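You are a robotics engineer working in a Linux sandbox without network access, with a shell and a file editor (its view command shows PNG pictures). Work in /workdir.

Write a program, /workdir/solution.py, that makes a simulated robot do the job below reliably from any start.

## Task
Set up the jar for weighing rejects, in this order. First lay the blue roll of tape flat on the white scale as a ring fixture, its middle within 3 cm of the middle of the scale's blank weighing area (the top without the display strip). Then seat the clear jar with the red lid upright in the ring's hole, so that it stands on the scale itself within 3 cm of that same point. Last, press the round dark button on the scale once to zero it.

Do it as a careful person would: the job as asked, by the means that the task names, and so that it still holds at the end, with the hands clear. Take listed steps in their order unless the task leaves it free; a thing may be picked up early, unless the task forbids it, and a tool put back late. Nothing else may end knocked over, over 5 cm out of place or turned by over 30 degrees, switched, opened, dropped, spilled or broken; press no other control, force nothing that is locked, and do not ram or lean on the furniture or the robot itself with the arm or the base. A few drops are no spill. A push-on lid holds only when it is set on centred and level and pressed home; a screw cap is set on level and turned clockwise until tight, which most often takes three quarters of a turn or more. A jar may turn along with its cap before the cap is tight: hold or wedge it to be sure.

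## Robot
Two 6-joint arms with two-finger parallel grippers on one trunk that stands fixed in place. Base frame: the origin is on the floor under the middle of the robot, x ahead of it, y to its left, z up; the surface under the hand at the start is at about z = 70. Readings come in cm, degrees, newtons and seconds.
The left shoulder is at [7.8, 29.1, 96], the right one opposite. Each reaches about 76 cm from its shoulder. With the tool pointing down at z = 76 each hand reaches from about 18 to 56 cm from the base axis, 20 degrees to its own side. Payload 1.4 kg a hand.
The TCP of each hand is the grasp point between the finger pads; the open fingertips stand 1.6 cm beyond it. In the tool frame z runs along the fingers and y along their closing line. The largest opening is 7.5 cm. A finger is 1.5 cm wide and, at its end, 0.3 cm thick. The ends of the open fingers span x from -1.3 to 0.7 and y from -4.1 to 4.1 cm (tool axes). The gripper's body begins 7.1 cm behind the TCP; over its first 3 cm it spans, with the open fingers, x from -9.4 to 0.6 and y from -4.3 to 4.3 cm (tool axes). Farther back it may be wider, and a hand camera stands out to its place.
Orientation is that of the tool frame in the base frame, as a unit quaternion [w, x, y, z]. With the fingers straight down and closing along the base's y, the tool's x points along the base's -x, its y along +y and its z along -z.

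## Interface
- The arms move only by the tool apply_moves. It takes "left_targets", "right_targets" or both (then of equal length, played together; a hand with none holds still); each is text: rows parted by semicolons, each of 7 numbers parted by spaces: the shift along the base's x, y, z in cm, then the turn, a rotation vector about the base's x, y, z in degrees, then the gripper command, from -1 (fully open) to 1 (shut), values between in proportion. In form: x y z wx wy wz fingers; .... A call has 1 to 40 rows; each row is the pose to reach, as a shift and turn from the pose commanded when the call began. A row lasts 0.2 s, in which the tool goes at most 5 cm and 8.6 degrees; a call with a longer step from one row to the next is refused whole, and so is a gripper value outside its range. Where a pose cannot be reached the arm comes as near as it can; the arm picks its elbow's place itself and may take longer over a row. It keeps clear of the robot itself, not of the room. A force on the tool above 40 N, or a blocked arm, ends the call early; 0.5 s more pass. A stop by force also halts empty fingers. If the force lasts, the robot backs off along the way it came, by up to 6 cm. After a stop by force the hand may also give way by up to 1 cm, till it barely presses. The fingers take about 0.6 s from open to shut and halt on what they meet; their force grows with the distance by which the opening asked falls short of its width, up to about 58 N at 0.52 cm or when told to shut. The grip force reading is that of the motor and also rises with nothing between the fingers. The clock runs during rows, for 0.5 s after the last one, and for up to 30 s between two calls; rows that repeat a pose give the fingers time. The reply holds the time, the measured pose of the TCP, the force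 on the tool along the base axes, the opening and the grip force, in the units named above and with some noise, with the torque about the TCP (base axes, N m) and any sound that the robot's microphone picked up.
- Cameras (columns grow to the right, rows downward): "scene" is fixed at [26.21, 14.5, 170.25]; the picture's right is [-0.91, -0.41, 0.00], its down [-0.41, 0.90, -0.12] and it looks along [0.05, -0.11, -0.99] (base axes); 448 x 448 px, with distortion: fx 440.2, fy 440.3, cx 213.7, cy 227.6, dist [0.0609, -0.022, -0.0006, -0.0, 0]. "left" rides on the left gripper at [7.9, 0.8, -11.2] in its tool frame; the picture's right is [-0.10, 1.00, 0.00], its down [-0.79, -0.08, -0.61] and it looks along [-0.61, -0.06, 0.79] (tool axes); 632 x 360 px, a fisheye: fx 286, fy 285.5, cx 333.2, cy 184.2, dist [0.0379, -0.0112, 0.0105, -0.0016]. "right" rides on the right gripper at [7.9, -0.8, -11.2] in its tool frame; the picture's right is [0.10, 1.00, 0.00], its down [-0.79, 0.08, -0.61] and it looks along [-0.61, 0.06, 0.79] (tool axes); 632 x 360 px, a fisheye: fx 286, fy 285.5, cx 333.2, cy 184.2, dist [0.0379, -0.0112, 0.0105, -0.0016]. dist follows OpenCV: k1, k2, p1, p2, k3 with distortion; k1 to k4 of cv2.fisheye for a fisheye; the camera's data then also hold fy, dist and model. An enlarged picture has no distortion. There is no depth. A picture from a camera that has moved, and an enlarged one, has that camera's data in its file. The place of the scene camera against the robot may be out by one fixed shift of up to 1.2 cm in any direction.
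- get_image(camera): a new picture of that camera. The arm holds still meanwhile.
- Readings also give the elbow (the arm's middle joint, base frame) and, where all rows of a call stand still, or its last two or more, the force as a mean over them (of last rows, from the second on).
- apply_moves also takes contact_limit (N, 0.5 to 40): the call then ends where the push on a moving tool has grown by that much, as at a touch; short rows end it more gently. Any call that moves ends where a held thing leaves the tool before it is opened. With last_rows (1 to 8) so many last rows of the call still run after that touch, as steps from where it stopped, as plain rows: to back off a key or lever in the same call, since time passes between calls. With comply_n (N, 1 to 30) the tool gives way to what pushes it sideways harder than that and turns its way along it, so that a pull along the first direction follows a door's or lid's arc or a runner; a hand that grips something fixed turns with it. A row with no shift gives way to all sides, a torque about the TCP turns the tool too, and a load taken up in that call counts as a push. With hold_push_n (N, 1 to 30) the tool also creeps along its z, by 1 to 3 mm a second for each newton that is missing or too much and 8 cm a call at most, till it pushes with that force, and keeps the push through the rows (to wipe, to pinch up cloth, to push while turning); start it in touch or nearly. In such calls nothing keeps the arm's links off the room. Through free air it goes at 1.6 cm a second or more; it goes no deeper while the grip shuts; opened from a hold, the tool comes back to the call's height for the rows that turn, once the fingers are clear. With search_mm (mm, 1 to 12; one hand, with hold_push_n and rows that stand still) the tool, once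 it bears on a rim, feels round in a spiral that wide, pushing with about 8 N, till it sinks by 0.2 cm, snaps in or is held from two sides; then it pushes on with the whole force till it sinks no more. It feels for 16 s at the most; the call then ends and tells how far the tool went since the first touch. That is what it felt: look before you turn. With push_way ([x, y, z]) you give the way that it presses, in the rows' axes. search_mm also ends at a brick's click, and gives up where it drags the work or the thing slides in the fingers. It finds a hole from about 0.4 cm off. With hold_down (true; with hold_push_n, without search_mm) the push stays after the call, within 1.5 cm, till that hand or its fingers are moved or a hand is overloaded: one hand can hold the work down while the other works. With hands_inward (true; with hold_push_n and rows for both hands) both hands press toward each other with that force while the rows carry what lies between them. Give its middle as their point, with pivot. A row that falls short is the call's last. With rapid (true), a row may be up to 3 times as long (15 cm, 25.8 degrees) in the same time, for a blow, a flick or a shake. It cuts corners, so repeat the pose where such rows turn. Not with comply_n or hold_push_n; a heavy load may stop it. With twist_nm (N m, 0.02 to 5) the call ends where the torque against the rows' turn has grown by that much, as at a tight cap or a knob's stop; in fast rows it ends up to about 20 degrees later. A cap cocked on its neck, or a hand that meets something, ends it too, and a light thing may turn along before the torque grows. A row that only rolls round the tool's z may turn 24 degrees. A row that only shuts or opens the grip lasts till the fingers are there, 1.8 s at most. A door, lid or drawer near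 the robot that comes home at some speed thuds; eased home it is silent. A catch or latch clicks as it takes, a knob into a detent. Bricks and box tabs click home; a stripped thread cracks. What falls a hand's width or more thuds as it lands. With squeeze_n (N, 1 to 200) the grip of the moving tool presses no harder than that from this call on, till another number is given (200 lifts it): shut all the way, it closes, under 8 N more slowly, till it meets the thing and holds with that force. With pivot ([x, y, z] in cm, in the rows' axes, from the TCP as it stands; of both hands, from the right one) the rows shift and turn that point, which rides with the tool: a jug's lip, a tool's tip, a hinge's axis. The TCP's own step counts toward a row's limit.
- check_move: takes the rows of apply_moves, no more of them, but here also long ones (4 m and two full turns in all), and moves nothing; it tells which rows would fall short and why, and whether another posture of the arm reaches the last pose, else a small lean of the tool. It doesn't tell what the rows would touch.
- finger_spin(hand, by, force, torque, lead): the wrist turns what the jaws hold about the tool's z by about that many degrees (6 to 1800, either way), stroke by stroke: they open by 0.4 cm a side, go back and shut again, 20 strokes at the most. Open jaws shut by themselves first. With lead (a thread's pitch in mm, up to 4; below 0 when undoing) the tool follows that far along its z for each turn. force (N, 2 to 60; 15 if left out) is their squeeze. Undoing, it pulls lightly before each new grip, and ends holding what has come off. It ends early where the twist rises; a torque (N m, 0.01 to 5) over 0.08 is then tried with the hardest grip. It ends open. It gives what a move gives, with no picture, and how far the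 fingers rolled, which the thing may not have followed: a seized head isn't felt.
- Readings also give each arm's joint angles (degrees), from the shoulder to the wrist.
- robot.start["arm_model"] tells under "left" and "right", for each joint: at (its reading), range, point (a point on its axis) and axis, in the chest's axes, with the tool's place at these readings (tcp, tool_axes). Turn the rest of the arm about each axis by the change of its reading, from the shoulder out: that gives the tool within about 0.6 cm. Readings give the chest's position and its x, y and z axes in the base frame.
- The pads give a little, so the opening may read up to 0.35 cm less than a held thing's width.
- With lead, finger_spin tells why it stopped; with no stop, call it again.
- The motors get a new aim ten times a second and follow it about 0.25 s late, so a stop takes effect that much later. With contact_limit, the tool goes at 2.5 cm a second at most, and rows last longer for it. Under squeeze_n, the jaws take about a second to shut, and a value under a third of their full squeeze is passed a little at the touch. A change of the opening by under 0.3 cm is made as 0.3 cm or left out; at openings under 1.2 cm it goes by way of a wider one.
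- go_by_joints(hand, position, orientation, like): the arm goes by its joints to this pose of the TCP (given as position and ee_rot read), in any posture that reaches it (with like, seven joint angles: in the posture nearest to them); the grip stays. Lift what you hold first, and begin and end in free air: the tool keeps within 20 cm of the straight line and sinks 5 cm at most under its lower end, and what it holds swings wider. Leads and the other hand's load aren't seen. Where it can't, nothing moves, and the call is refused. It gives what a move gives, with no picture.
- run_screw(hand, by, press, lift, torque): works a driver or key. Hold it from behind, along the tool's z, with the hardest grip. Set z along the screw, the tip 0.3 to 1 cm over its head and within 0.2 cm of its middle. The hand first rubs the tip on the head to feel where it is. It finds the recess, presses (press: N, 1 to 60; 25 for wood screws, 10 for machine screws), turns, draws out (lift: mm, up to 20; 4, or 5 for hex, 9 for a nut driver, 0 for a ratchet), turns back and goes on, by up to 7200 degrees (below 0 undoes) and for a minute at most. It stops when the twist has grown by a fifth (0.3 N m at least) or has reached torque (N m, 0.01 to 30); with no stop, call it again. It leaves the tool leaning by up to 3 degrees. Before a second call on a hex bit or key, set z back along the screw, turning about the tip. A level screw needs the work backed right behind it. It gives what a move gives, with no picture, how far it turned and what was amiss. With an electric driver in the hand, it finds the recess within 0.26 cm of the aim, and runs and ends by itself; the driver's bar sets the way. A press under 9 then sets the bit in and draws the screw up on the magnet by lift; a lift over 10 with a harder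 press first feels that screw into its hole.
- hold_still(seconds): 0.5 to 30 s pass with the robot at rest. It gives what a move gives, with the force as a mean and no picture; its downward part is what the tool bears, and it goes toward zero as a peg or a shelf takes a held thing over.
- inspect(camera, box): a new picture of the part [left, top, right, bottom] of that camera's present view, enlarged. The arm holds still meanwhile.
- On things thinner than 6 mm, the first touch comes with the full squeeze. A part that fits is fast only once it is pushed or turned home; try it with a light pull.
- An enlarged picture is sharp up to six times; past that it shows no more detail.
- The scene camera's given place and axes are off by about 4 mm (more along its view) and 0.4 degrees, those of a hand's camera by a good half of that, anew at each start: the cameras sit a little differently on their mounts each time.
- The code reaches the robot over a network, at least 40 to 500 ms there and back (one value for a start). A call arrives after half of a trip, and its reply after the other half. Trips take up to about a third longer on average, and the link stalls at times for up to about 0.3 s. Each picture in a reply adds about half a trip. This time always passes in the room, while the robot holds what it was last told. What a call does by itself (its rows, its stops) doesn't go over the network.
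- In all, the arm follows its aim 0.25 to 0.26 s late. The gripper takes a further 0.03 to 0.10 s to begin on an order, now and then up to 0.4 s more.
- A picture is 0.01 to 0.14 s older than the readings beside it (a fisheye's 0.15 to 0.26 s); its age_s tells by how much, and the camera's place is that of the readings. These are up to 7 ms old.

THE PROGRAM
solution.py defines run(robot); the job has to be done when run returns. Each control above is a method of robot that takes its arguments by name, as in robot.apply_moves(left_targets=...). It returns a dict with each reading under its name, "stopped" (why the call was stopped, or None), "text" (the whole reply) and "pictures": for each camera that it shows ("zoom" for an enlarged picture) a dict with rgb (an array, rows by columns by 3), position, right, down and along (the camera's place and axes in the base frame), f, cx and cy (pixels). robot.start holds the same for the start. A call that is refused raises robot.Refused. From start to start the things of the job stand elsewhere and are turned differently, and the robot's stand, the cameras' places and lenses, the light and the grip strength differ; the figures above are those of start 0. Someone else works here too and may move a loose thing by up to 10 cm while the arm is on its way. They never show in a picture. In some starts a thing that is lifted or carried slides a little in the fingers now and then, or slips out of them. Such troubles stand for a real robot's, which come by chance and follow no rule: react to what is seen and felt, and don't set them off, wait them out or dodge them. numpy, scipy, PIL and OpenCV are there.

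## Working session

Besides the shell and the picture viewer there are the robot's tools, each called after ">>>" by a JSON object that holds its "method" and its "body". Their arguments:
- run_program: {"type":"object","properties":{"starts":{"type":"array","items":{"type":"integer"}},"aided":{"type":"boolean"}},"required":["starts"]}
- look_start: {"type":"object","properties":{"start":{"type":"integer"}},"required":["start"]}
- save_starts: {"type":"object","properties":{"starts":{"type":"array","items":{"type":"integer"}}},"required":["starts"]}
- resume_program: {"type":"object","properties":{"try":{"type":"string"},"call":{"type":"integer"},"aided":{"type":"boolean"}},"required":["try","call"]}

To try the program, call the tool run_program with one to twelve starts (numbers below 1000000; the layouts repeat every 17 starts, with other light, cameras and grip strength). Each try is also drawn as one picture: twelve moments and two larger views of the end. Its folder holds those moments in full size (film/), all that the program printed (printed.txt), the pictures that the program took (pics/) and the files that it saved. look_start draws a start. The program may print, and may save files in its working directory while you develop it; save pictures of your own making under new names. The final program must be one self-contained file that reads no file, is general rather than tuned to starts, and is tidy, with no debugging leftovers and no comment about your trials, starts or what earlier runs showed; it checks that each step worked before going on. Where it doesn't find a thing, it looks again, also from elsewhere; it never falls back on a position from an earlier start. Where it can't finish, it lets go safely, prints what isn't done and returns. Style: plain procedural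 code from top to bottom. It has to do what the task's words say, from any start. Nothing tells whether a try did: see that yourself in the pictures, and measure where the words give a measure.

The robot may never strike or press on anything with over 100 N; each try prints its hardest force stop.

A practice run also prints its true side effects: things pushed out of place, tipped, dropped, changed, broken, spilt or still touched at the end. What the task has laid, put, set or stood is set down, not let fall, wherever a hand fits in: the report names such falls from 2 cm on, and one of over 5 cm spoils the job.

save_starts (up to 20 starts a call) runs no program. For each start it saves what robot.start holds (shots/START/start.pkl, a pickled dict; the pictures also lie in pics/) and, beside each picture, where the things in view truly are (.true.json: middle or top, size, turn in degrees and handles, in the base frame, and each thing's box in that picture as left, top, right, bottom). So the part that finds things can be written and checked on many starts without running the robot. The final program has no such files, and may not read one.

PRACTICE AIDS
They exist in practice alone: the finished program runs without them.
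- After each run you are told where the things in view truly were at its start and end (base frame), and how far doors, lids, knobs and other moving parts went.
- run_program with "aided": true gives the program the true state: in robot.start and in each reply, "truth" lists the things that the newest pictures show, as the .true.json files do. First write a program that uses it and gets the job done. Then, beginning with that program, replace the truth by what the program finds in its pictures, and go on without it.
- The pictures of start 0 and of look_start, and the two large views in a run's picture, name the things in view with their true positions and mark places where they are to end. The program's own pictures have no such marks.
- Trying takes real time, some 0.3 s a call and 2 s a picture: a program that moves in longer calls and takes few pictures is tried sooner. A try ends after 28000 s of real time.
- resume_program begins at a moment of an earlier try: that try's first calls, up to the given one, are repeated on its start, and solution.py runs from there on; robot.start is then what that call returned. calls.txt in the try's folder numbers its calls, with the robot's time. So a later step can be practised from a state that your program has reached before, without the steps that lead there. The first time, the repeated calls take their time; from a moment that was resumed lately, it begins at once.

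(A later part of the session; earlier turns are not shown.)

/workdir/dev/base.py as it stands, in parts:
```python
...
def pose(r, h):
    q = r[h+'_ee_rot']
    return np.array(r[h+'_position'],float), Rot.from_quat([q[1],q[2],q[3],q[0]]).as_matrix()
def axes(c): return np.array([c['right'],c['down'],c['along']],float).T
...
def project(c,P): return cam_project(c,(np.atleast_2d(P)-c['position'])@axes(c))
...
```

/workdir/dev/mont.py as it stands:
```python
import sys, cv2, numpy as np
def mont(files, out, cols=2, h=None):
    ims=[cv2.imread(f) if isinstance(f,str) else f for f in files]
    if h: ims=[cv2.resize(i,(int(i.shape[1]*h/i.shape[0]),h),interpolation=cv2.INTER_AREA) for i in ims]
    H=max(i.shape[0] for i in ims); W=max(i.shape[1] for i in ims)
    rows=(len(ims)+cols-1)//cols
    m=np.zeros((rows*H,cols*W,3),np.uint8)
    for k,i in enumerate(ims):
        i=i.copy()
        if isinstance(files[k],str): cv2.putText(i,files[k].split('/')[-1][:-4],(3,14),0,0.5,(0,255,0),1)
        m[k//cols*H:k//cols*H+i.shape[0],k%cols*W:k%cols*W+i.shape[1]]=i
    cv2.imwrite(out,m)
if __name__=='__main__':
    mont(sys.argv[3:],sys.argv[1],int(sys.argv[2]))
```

View /workdir/pics/m1.png

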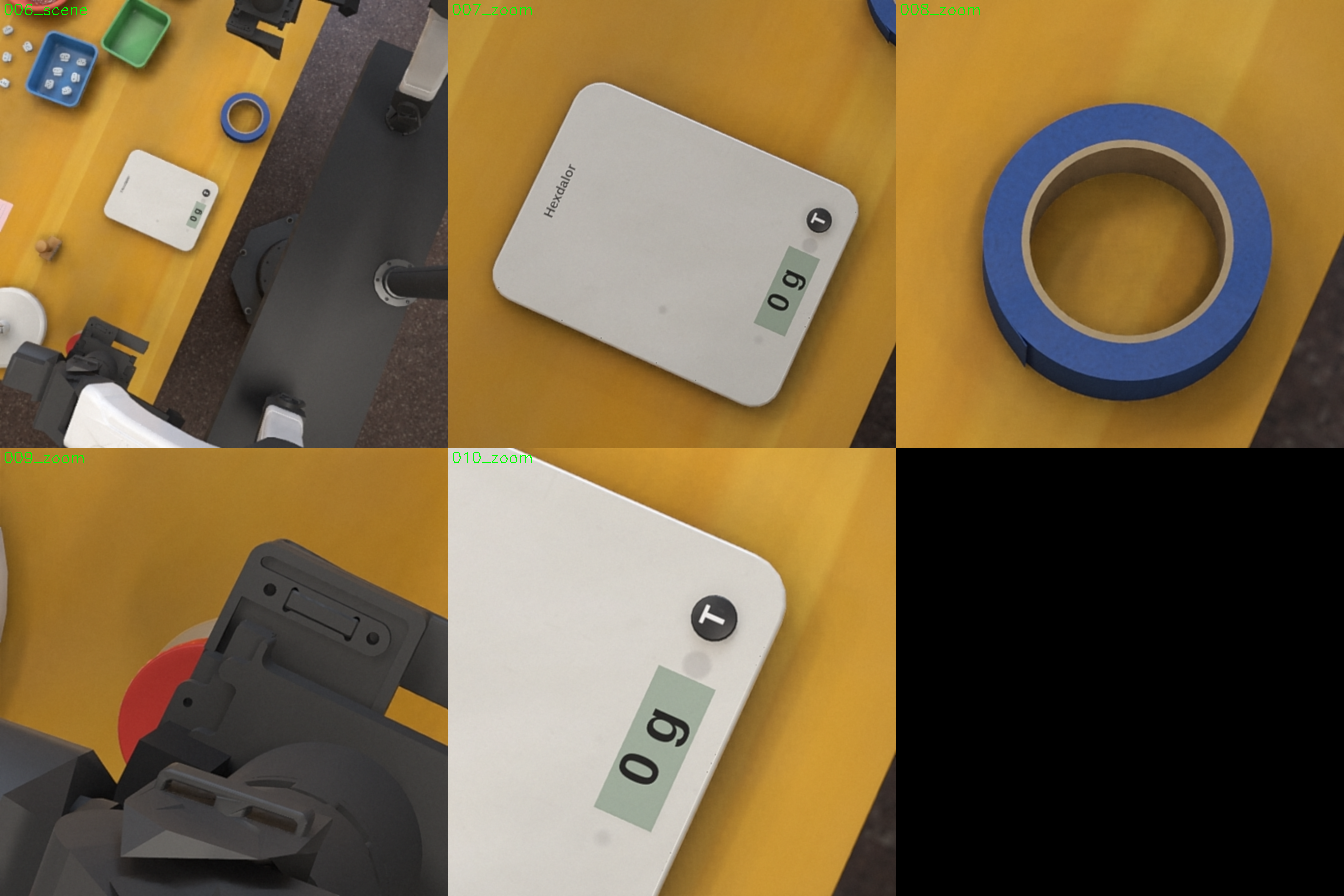

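View /workdir/pics/m2.png

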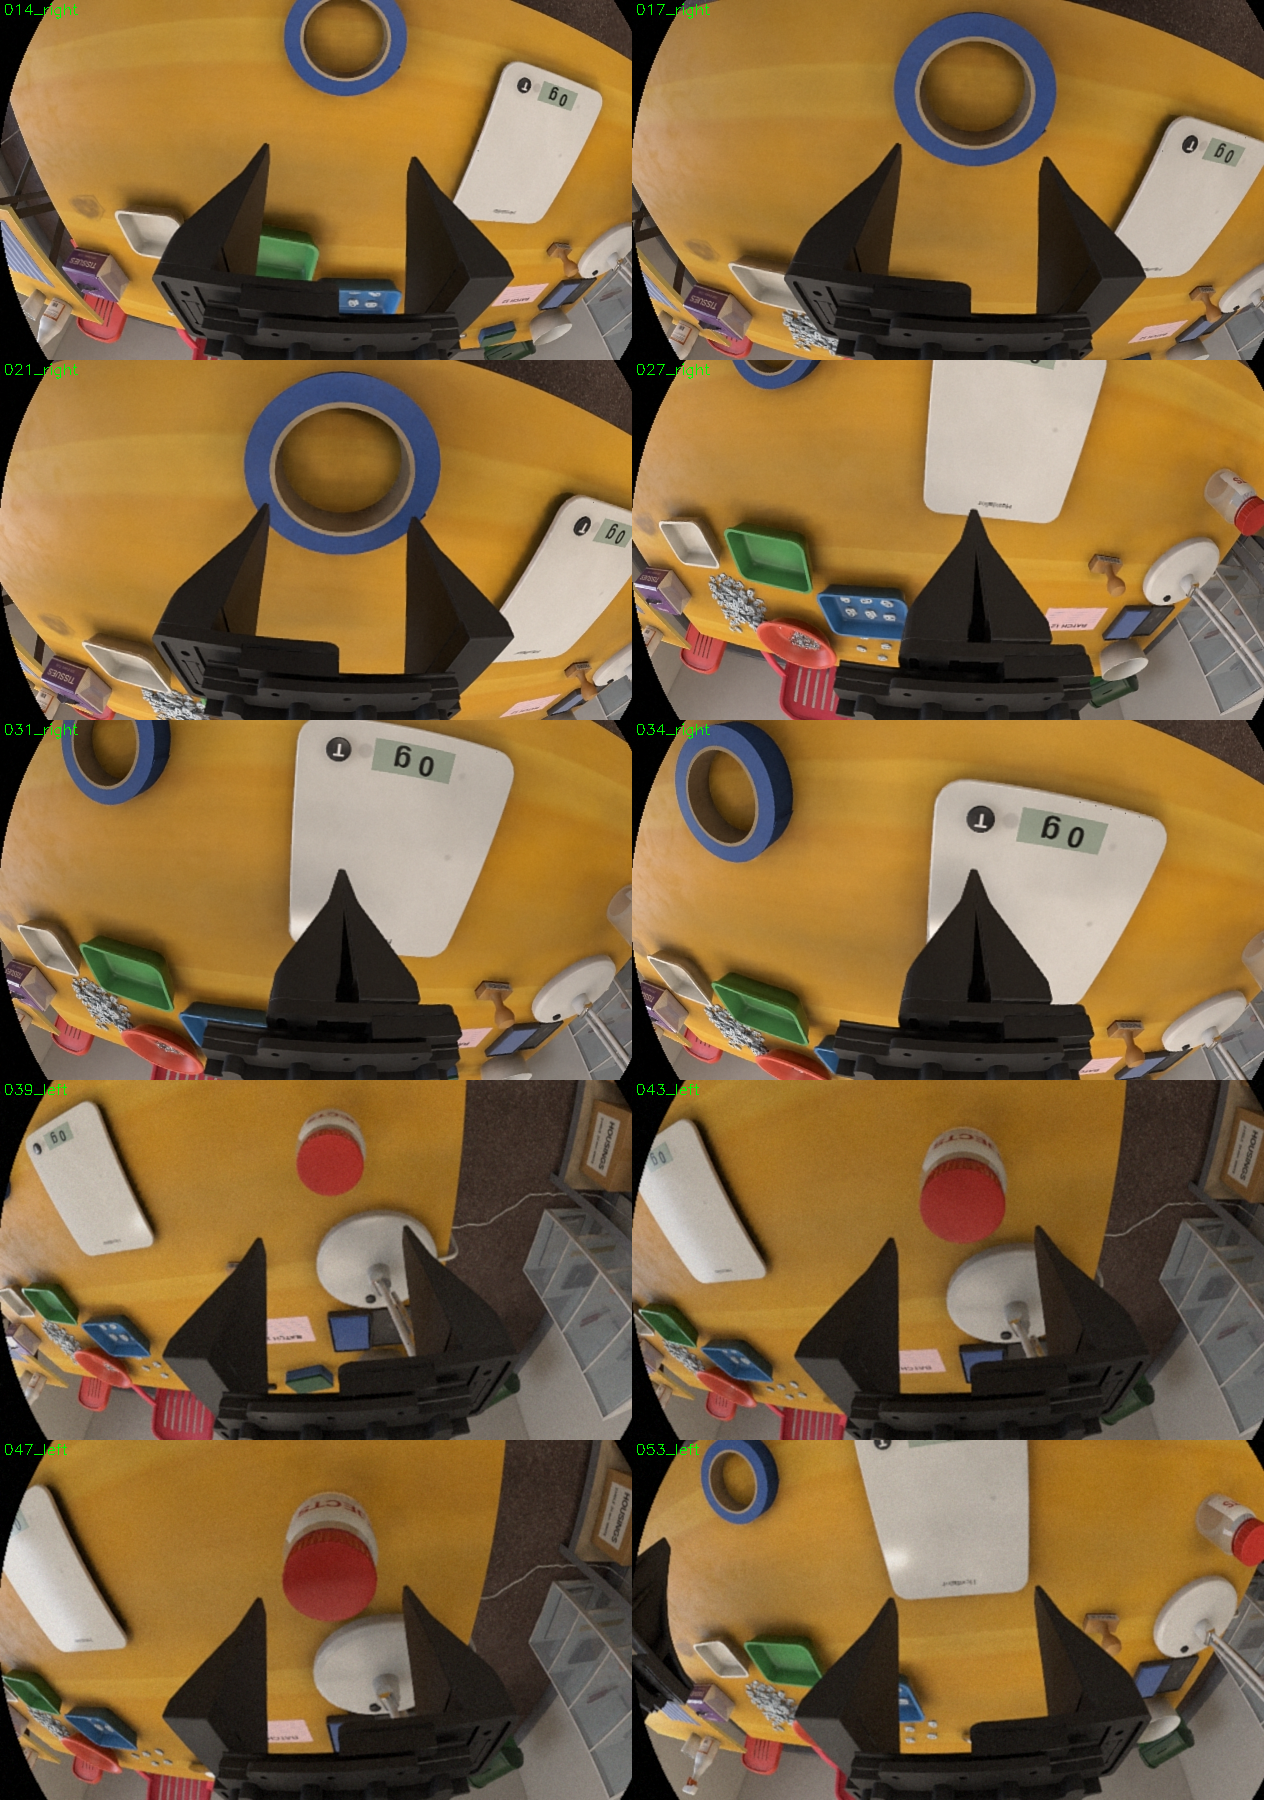

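```bash
cd /workdir; P=runs/003_start0/pics; python3 dev/mont.py pics/m1.png 2 $P/022_zoom.png $P/048_zoom.png
cat > dev/t_arm.py <<'EOF'
exec(open('dev/base.py').read())
L=pickle.load(open('runs/003_start0/log.pkl','rb'))
m=L[0][1]['arm_model']
def fk(m,q):
    R=np.eye(3); t=np.zeros(3)
    for a,p,q0,qq in zip(m['axis'],m['point'],m['at'],q):
        Ri=Rot.from_rotvec(np.array(a)*np.radians(qq-q0)).as_matrix()
        t=t+R@(np.array(p)-Ri@np.array(p)); R=R@Ri
    return R@np.array(m['tcp'])+t, R@np.array(m['tool_axes']).T
for tag,r in L:
    if tag=='go':
        for h in ['left','right']:
            p,R=fk(m[h],r[h+'_joint angles']); p0,R0=pose(r,h)
            print(h,p0,np.array(r[h+'_joint angles']),p+r['chest position']-p0,Rot.from_matrix(R@R0.T).as_rotvec(degrees=True)) if abs(p0[1])<5 else 0
for i in range(0,17,3):
    s=pickle.load(open(f'shots/{i}/start.pkl','rb'))
    for h in ['left','right']:
        p,R=pose(s,h); c=s['pictures'][h]
        print(i,h,R.T@(c['position']-p),(R.T@axes(c)).T.ravel())
EOF
python3 dev/t_arm.py
```

```text
right [44.37 -2.15 90.  ] [33.  60.6  0.  31.2 84.9 89.6 32.3] [-0.01  0.01 -0.01] [0.05 0.08 0.02]
right [44.63 -1.88 90.2 ] [33.1 60.9  0.  30.  84.9 89.6 32.5] [-0.02  0.02  0.02] [-0.03  0.02 -0.08]
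right [40.72 -2.75 80.93] [34.9 59.3  0.  55.6 69.4 90.  35.2] [-0.04  0.04 -0.03] [ 0.05 -0.02  0.04]
right [41.96 -1.94 82.01] [34.8 57.4  0.  55.9 66.7 90.1 35.1] [-0.02 -0.03 -0.01] [-0.09  0.07  0.04]
right [37.97 -3.06 78.08] [36.6 50.9  0.  77.7 51.7 90.1 36.2] [-0.03 -0.01 -0.05] [-0.03  0.08  0.05]
right [37.98 -3.03 78.05] [36.6 50.7  0.  78.1 51.2 90.  36.3] [-0.03  0.01 -0.05] [-0.    0.01  0.07]
left [44.69  4.86 91.04] [30.2 59.7  0.  30.8 88.3 89.9 30.3] [-0.03  0.04 -0.05] [ 0.    0.04 -0.02]
left [44.47  4.49 90.75] [30.8 60.   0.  30.9 88.1 90.2 30.8] [-0.01  0.03 -0.05] [ 0.12  0.07 -0.  ]
left [46.    1.99 81.14] [32.3 78.4  0.  16.7 85.7 90.3 32.3] [-0.01  0.05 -0.03] [0.11 0.06 0.11]
left [45.83  2.18 81.51] [32.3 75.8  0.  21.2 84.  90.2 32.2] [-0.06 -0.02 -0.04] [ 0.02  0.17 -0.11]
0 left [  7.91   0.74 -11.13] [-0.1   1.    0.   -0.79 -0.08 -0.61 -0.61 -0.06  0.79]
0 right [  7.87  -0.72 -11.24] [ 0.1   1.   -0.   -0.79  0.08 -0.61 -0.61  0.06  0.79]
3 left [  7.9    0.76 -11.15] [-0.1   1.   -0.   -0.79 -0.08 -0.61 -0.61 -0.06  0.79]
3 right [  7.99  -0.71 -11.2 ] [ 0.1   1.   -0.   -0.79  0.08 -0.61 -0.61  0.06  0.79]
6 left [  7.96   0.74 -11.15] [-0.1   1.    0.   -0.79 -0.08 -0.61 -0.61 -0.06  0.79]
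6 right [  7.89  -0.83 -11.2 ] [ 0.1   1.   -0.   -0.79  0.08 -0.61 -0.61  0.06  0.79]
9 left [  8.01   0.84 -11.13] [-0.1   1.    0.   -0.79 -0.08 -0.61 -0.61 -0.06  0.79]
9 right [  8.02  -0.86 -11.2 ] [ 0.1   1.    0.   -0.79  0.08 -0.61 -0.61  0.06  0.79]
12 left [  8.01   0.79 -11.16] [-0.1   1.    0.   -0.79 -0.07 -0.61 -0.61 -0.06  0.79]
12 right [  7.98  -0.88 -11.23] [ 0.1   1.    0.   -0.79  0.08 -0.61 -0.61  0.06  0.79]
15 left [  7.94   0.84 -11.11] [-0.1   1.    0.   -0.79 -0.08 -0.61 -0.61 -0.06  0.79]
15 right [  8.06  -0.73 -11.2 ] [ 0.1   1.    0.   -0.79  0.08 -0.61 -0.61  0.06  0.79]
```

View /workdir/pics/m1.png

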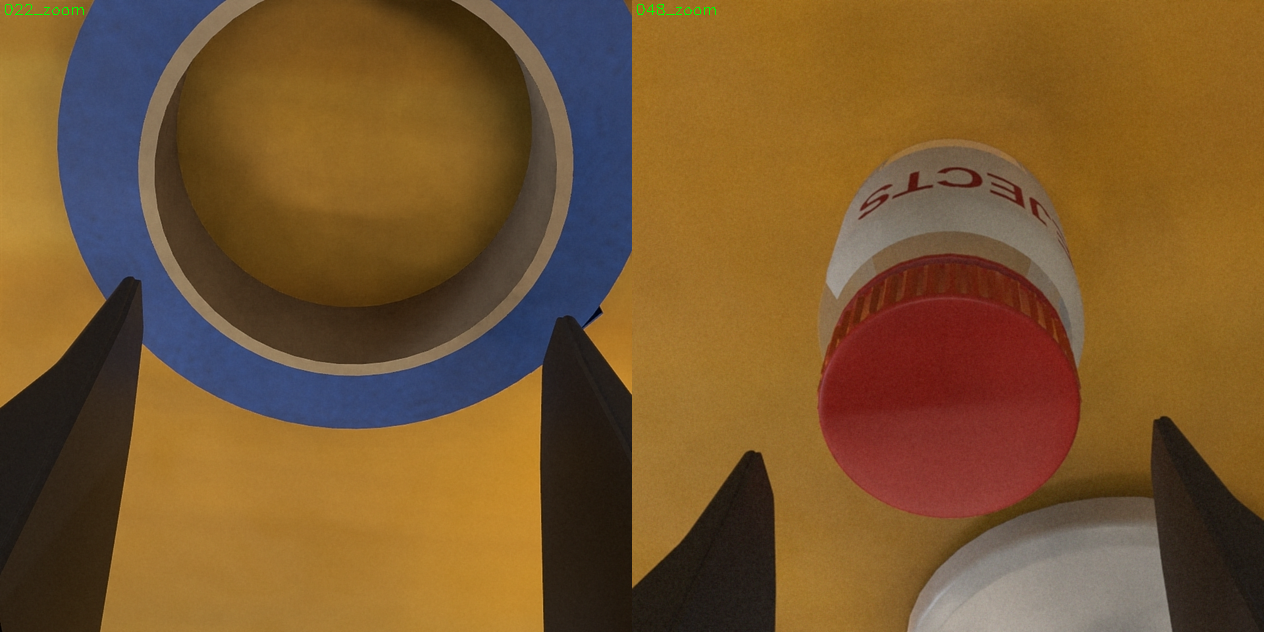

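```bash
cd /workdir; cat > dev/t_geo.py <<'EOF'
exec(open('dev/base.py').read())
L=pickle.load(open('runs/003_start0/log.pkl','rb'))
Z=[r['pictures']['zoom'] for t,r in L if t=='zoom']
def ortho(c,x0,x1,y0,y1,z,ppc):
    xs=np.arange(x0,x1,1/ppc); ys=np.arange(y0,y1,1/ppc)
    X,Y=np.meshgrid(xs,ys,indexing='ij')
    uv=project(c,np.c_[X.ravel(),Y.ravel(),np.full(X.size,z)]).reshape(*X.shape,2).astype(np.float32)
    return cv2.remap(c['rgb'],uv[...,0],uv[...,1],cv2.INTER_LINEAR)
o=ortho(Z[0],30,60,-10,14,71.8,40).astype(int)
m=(o[...,2]>125).astype(np.uint8)
cs,_=cv2.findContours(m,cv2.RETR_EXTERNAL,cv2.CHAIN_APPROX_NONE); c=max(cs,key=cv2.contourArea)
(cx,cy),(w,h),a=cv2.minAreaRect(c); print('scale centre',30+cy/40,-10+cx/40,'size',w/40,h/40,a,'corner r',np.sqrt((w*h-cv2.contourArea(c))/(4-np.pi))/40)
X0,Y0=30+cy/40,-10+cx/40
o=ortho(Z[3],30,42,-8,10,71.8,60).astype(int)
g=((o[...,1]-o[...,0])>5).astype(np.uint8)
cs,_=cv2.findContours(g,cv2.RETR_EXTERNAL,cv2.CHAIN_APPROX_NONE); c=max(cs,key=cv2.contourArea)
(cx,cy),(w,h),a=cv2.minAreaRect(c); print('display',30+cy/60-X0,-8+cx/60-Y0,w/60,h/60,a)
o=ortho(Z[3],30,42,-8,10,72.1,60).astype(int)
g=((o.max(2)<110)&(o[...,0]-o[...,2]<30)).astype(np.uint8)
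cs,_=cv2.findContours(g,cv2.RETR_EXTERNAL,cv2.CHAIN_APPROX_NONE); c=max(cs,key=cv2.contourArea)
(cx,cy),r=cv2.minEnclosingCircle(c); print('button',30+cy/60-X0,-8+cx/60-Y0,r/60, np.sqrt(cv2.contourArea(c)/np.pi)/60)
o=ortho(Z[1],27,44,-32,-15,72.5,60).astype(int)
b=(o[...,2]-o[...,0]>10).astype(np.uint8)
cs,hi=cv2.findContours(b,cv2.RETR_CCOMP,cv2.CHAIN_APPROX_NONE)
for c in sorted(cs,key=cv2.contourArea)[-2:]:
    e=cv2.fitEllipse(c); print('ring',27+e[0][1]/60,-32+e[0][0]/60,np.array(e[1])/120)
cy,cx=int(e[0][1]),0
print(o[int(e[0][1]),::6,0])
print(ortho(Z[3],30,42,-8,10,71.8,6)[::4,::8].reshape(-1,3)[60:120])
EOF
python3 dev/t_geo.py | head -20
```

```text
scale centre 44.476304626464845 2.9238433837890625 size 21.99613037109375 17.014845275878905 89.78700256347656 corner r 2.465562030182158
display -8.634637959798177 -0.032176717122395004 2.3833333333333333 6.016666666666667 90.0
button -10.64297129313151 5.33448994954427 4.203579966227213 2.051150094685379
ring 35.01536560058594 -22.525812784830727 [4.12 4.14]
ring 34.9255874633789 -22.171087646484374 [5.62 6.  ]
[195 195 194 193 195 194 194 195 195 194 194 194 194 192 190 188 189 186 187 187 188 186 183 181 180 180 179 177 179 179 178 176 176 175 175 174 174 171 167
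  88  63  62  64  63  64  65  66  65  65  65  65  65  64  70 160 164 167  97  82  82  79  78  78  73  74  70  65  72  93  96 101 102 106 106 111 117 121 125
 127 132 136 138 140 147 148 149 152 155 157 157 161 161 161 161 161 163 159 160 159 156 158 159 159 160 160 159 159 158 158 158 157 159 158 159 159 158 158
 161 160 159 159 158 159 159 157 159 152 152 149 145 141 137 132 156 159 160 103  62  63  62  62  61  61  63  63  64  62  64  64  64  65  42  31  30  30  30
  29  28  29 105 126 127 128 134 139 140 146 148 151 153]
[[158 120  50]
 [149 112  46]
 [146 110  46]
 [145 109  46]
 [142 108  47]
 [143 107  43]
 [142 108  45]
 [140 105  44]
 [  0   0   0]
 [  0   0   0]
```

>>> {"method": "save_starts", "body": {"starts": [101,102,103,104,105,106,107,108,109,110,111,112,113,114,115,116,117,118,119,120]}}

```text
shots/101: start.pkl, pics/000_scene.true.json, pics/000_right.true.json, pics/000_left.true.json
shots/102: start.pkl, pics/000_scene.true.json, pics/000_right.true.json, pics/000_left.true.json
shots/103: start.pkl, pics/000_scene.true.json, pics/000_right.true.json, pics/000_left.true.json
shots/104: start.pkl, pics/000_scene.true.json, pics/000_right.true.json, pics/000_left.true.json
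shots/105: start.pkl, pics/000_scene.true.json, pics/000_right.true.json, pics/000_left.true.json
shots/106: start.pkl, pics/000_scene.true.json, pics/000_right.true.json, pics/000_left.true.json
shots/107: start.pkl, pics/000_scene.true.json, pics/000_right.true.json, pics/000_left.true.json
shots/108: start.pkl, pics/000_scene.true.json, pics/000_right.true.json, pics/000_left.true.json
shots/109: start.pkl, pics/000_scene.true.json, pics/000_right.true.json, pics/000_left.true.json
shots/110: start.pkl, pics/000_scene.true.json, pics/000_right.true.json, pics/000_left.true.json
shots/111: start.pkl, pics/000_scene.true.json, pics/000_right.true.json, pics/000_left.true.json
shots/112: start.pkl, pics/000_scene.true.json, pics/000_right.true.json, pics/000_left.true.json
shots/113: start.pkl, pics/000_scene.true.json, pics/000_right.true.json, pics/000_left.true.json
shots/114: start.pkl, pics/000_scene.true.json, pics/000_right.true.json, pics/000_left.true.json
shots/115: start.pkl, pics/000_scene.true.json, pics/000_right.true.json, pics/000_left.true.json
shots/116: start.pkl, pics/000_scene.true.json, pics/000_right.true.json, pics/000_left.true.json
shots/117: start.pkl, pics/000_scene.true.json, pics/000_right.true.json, pics/000_left.true.json
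shots/118: start.pkl, pics/000_scene.true.json, pics/000_right.true.json, pics/000_left.true.json
shots/119: start.pkl, pics/000_scene.true.json, pics/000_right.true.json, pics/000_left.true.json
shots/120: start.pkl, pics/000_scene.true.json, pics/000_right.true.json, pics/000_left.true.json
```

>>> {"method": "save_starts", "body": {"starts": [121,122,123,124,125,126,127,128,129,130,131,132,133,134,135,136,137,138,139,140]}}

```text
shots/121: start.pkl, pics/000_scene.true.json, pics/000_right.true.json, pics/000_left.true.json
shots/122: start.pkl, pics/000_scene.true.json, pics/000_right.true.json, pics/000_left.true.json
shots/123: start.pkl, pics/000_scene.true.json, pics/000_right.true.json, pics/000_left.true.json
shots/124: start.pkl, pics/000_scene.true.json, pics/000_right.true.json, pics/000_left.true.json
shots/125: start.pkl, pics/000_scene.true.json, pics/000_right.true.json, pics/000_left.true.json
shots/126: start.pkl, pics/000_scene.true.json, pics/000_right.true.json, pics/000_left.true.json
shots/127: start.pkl, pics/000_scene.true.json, pics/000_right.true.json, pics/000_left.true.json
shots/128: start.pkl, pics/000_scene.true.json, pics/000_right.true.json, pics/000_left.true.json
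shots/129: start.pkl, pics/000_scene.true.json, pics/000_right.true.json, pics/000_left.true.json
shots/130: start.pkl, pics/000_scene.true.json, pics/000_right.true.json, pics/000_left.true.json
shots/131: start.pkl, pics/000_scene.true.json, pics/000_right.true.json, pics/000_left.true.json
shots/132: start.pkl, pics/000_scene.true.json, pics/000_right.true.json, pics/000_left.true.json
shots/133: start.pkl, pics/000_scene.true.json, pics/000_right.true.json, pics/000_left.true.json
shots/134: start.pkl, pics/000_scene.true.json, pics/000_right.true.json, pics/000_left.true.json
shots/135: start.pkl, pics/000_scene.true.json, pics/000_right.true.json, pics/000_left.true.json
shots/136: start.pkl, pics/000_scene.true.json, pics/000_right.true.json, pics/000_left.true.json
shots/137: start.pkl, pics/000_scene.true.json, pics/000_right.true.json, pics/000_left.true.json
shots/138: start.pkl, pics/000_scene.true.json, pics/000_right.true.json, pics/000_left.true.json
shots/139: start.pkl, pics/000_scene.true.json, pics/000_right.true.json, pics/000_left.true.json
shots/140: start.pkl, pics/000_scene.true.json, pics/000_right.true.json, pics/000_left.true.json
```

```bash
cd /workdir; cat > dev/t_col.py <<'EOF'
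exec(open('dev/base.py').read())
import glob
ids=sorted(int(p.split('/')[1]) for p in glob.glob('shots/*/start.pkl'))
tiles=[]
for i in ids:
    s=pickle.load(open(f'shots/{i}/start.pkl','rb'))
    for c in ['left','right']:
        im=s['pictures'][c]['rgb']
        tiles.append((im.reshape(-1,3).mean(0),i,c,im))
key=[lambda t:t[0].sum(),lambda t:t[0][2]/t[0][0],lambda t:t[0][1]/t[0][0]]
out=[]
for k in key:
    o=sorted(tiles,key=k)
    for t in (o[0],o[-1]):
        im=t[3][:,:,::-1].copy(); cv2.putText(im,f'{t[1]} {t[2]}',(5,20),0,0.6,(0,255,0),2); out.append(im)
cv2.imwrite('pics/m1.png',np.vstack([np.hstack(out[k:k+2]) for k in (0,2,4)]))
EOF
python3 dev/t_col.py
```

```text
(no output)
```

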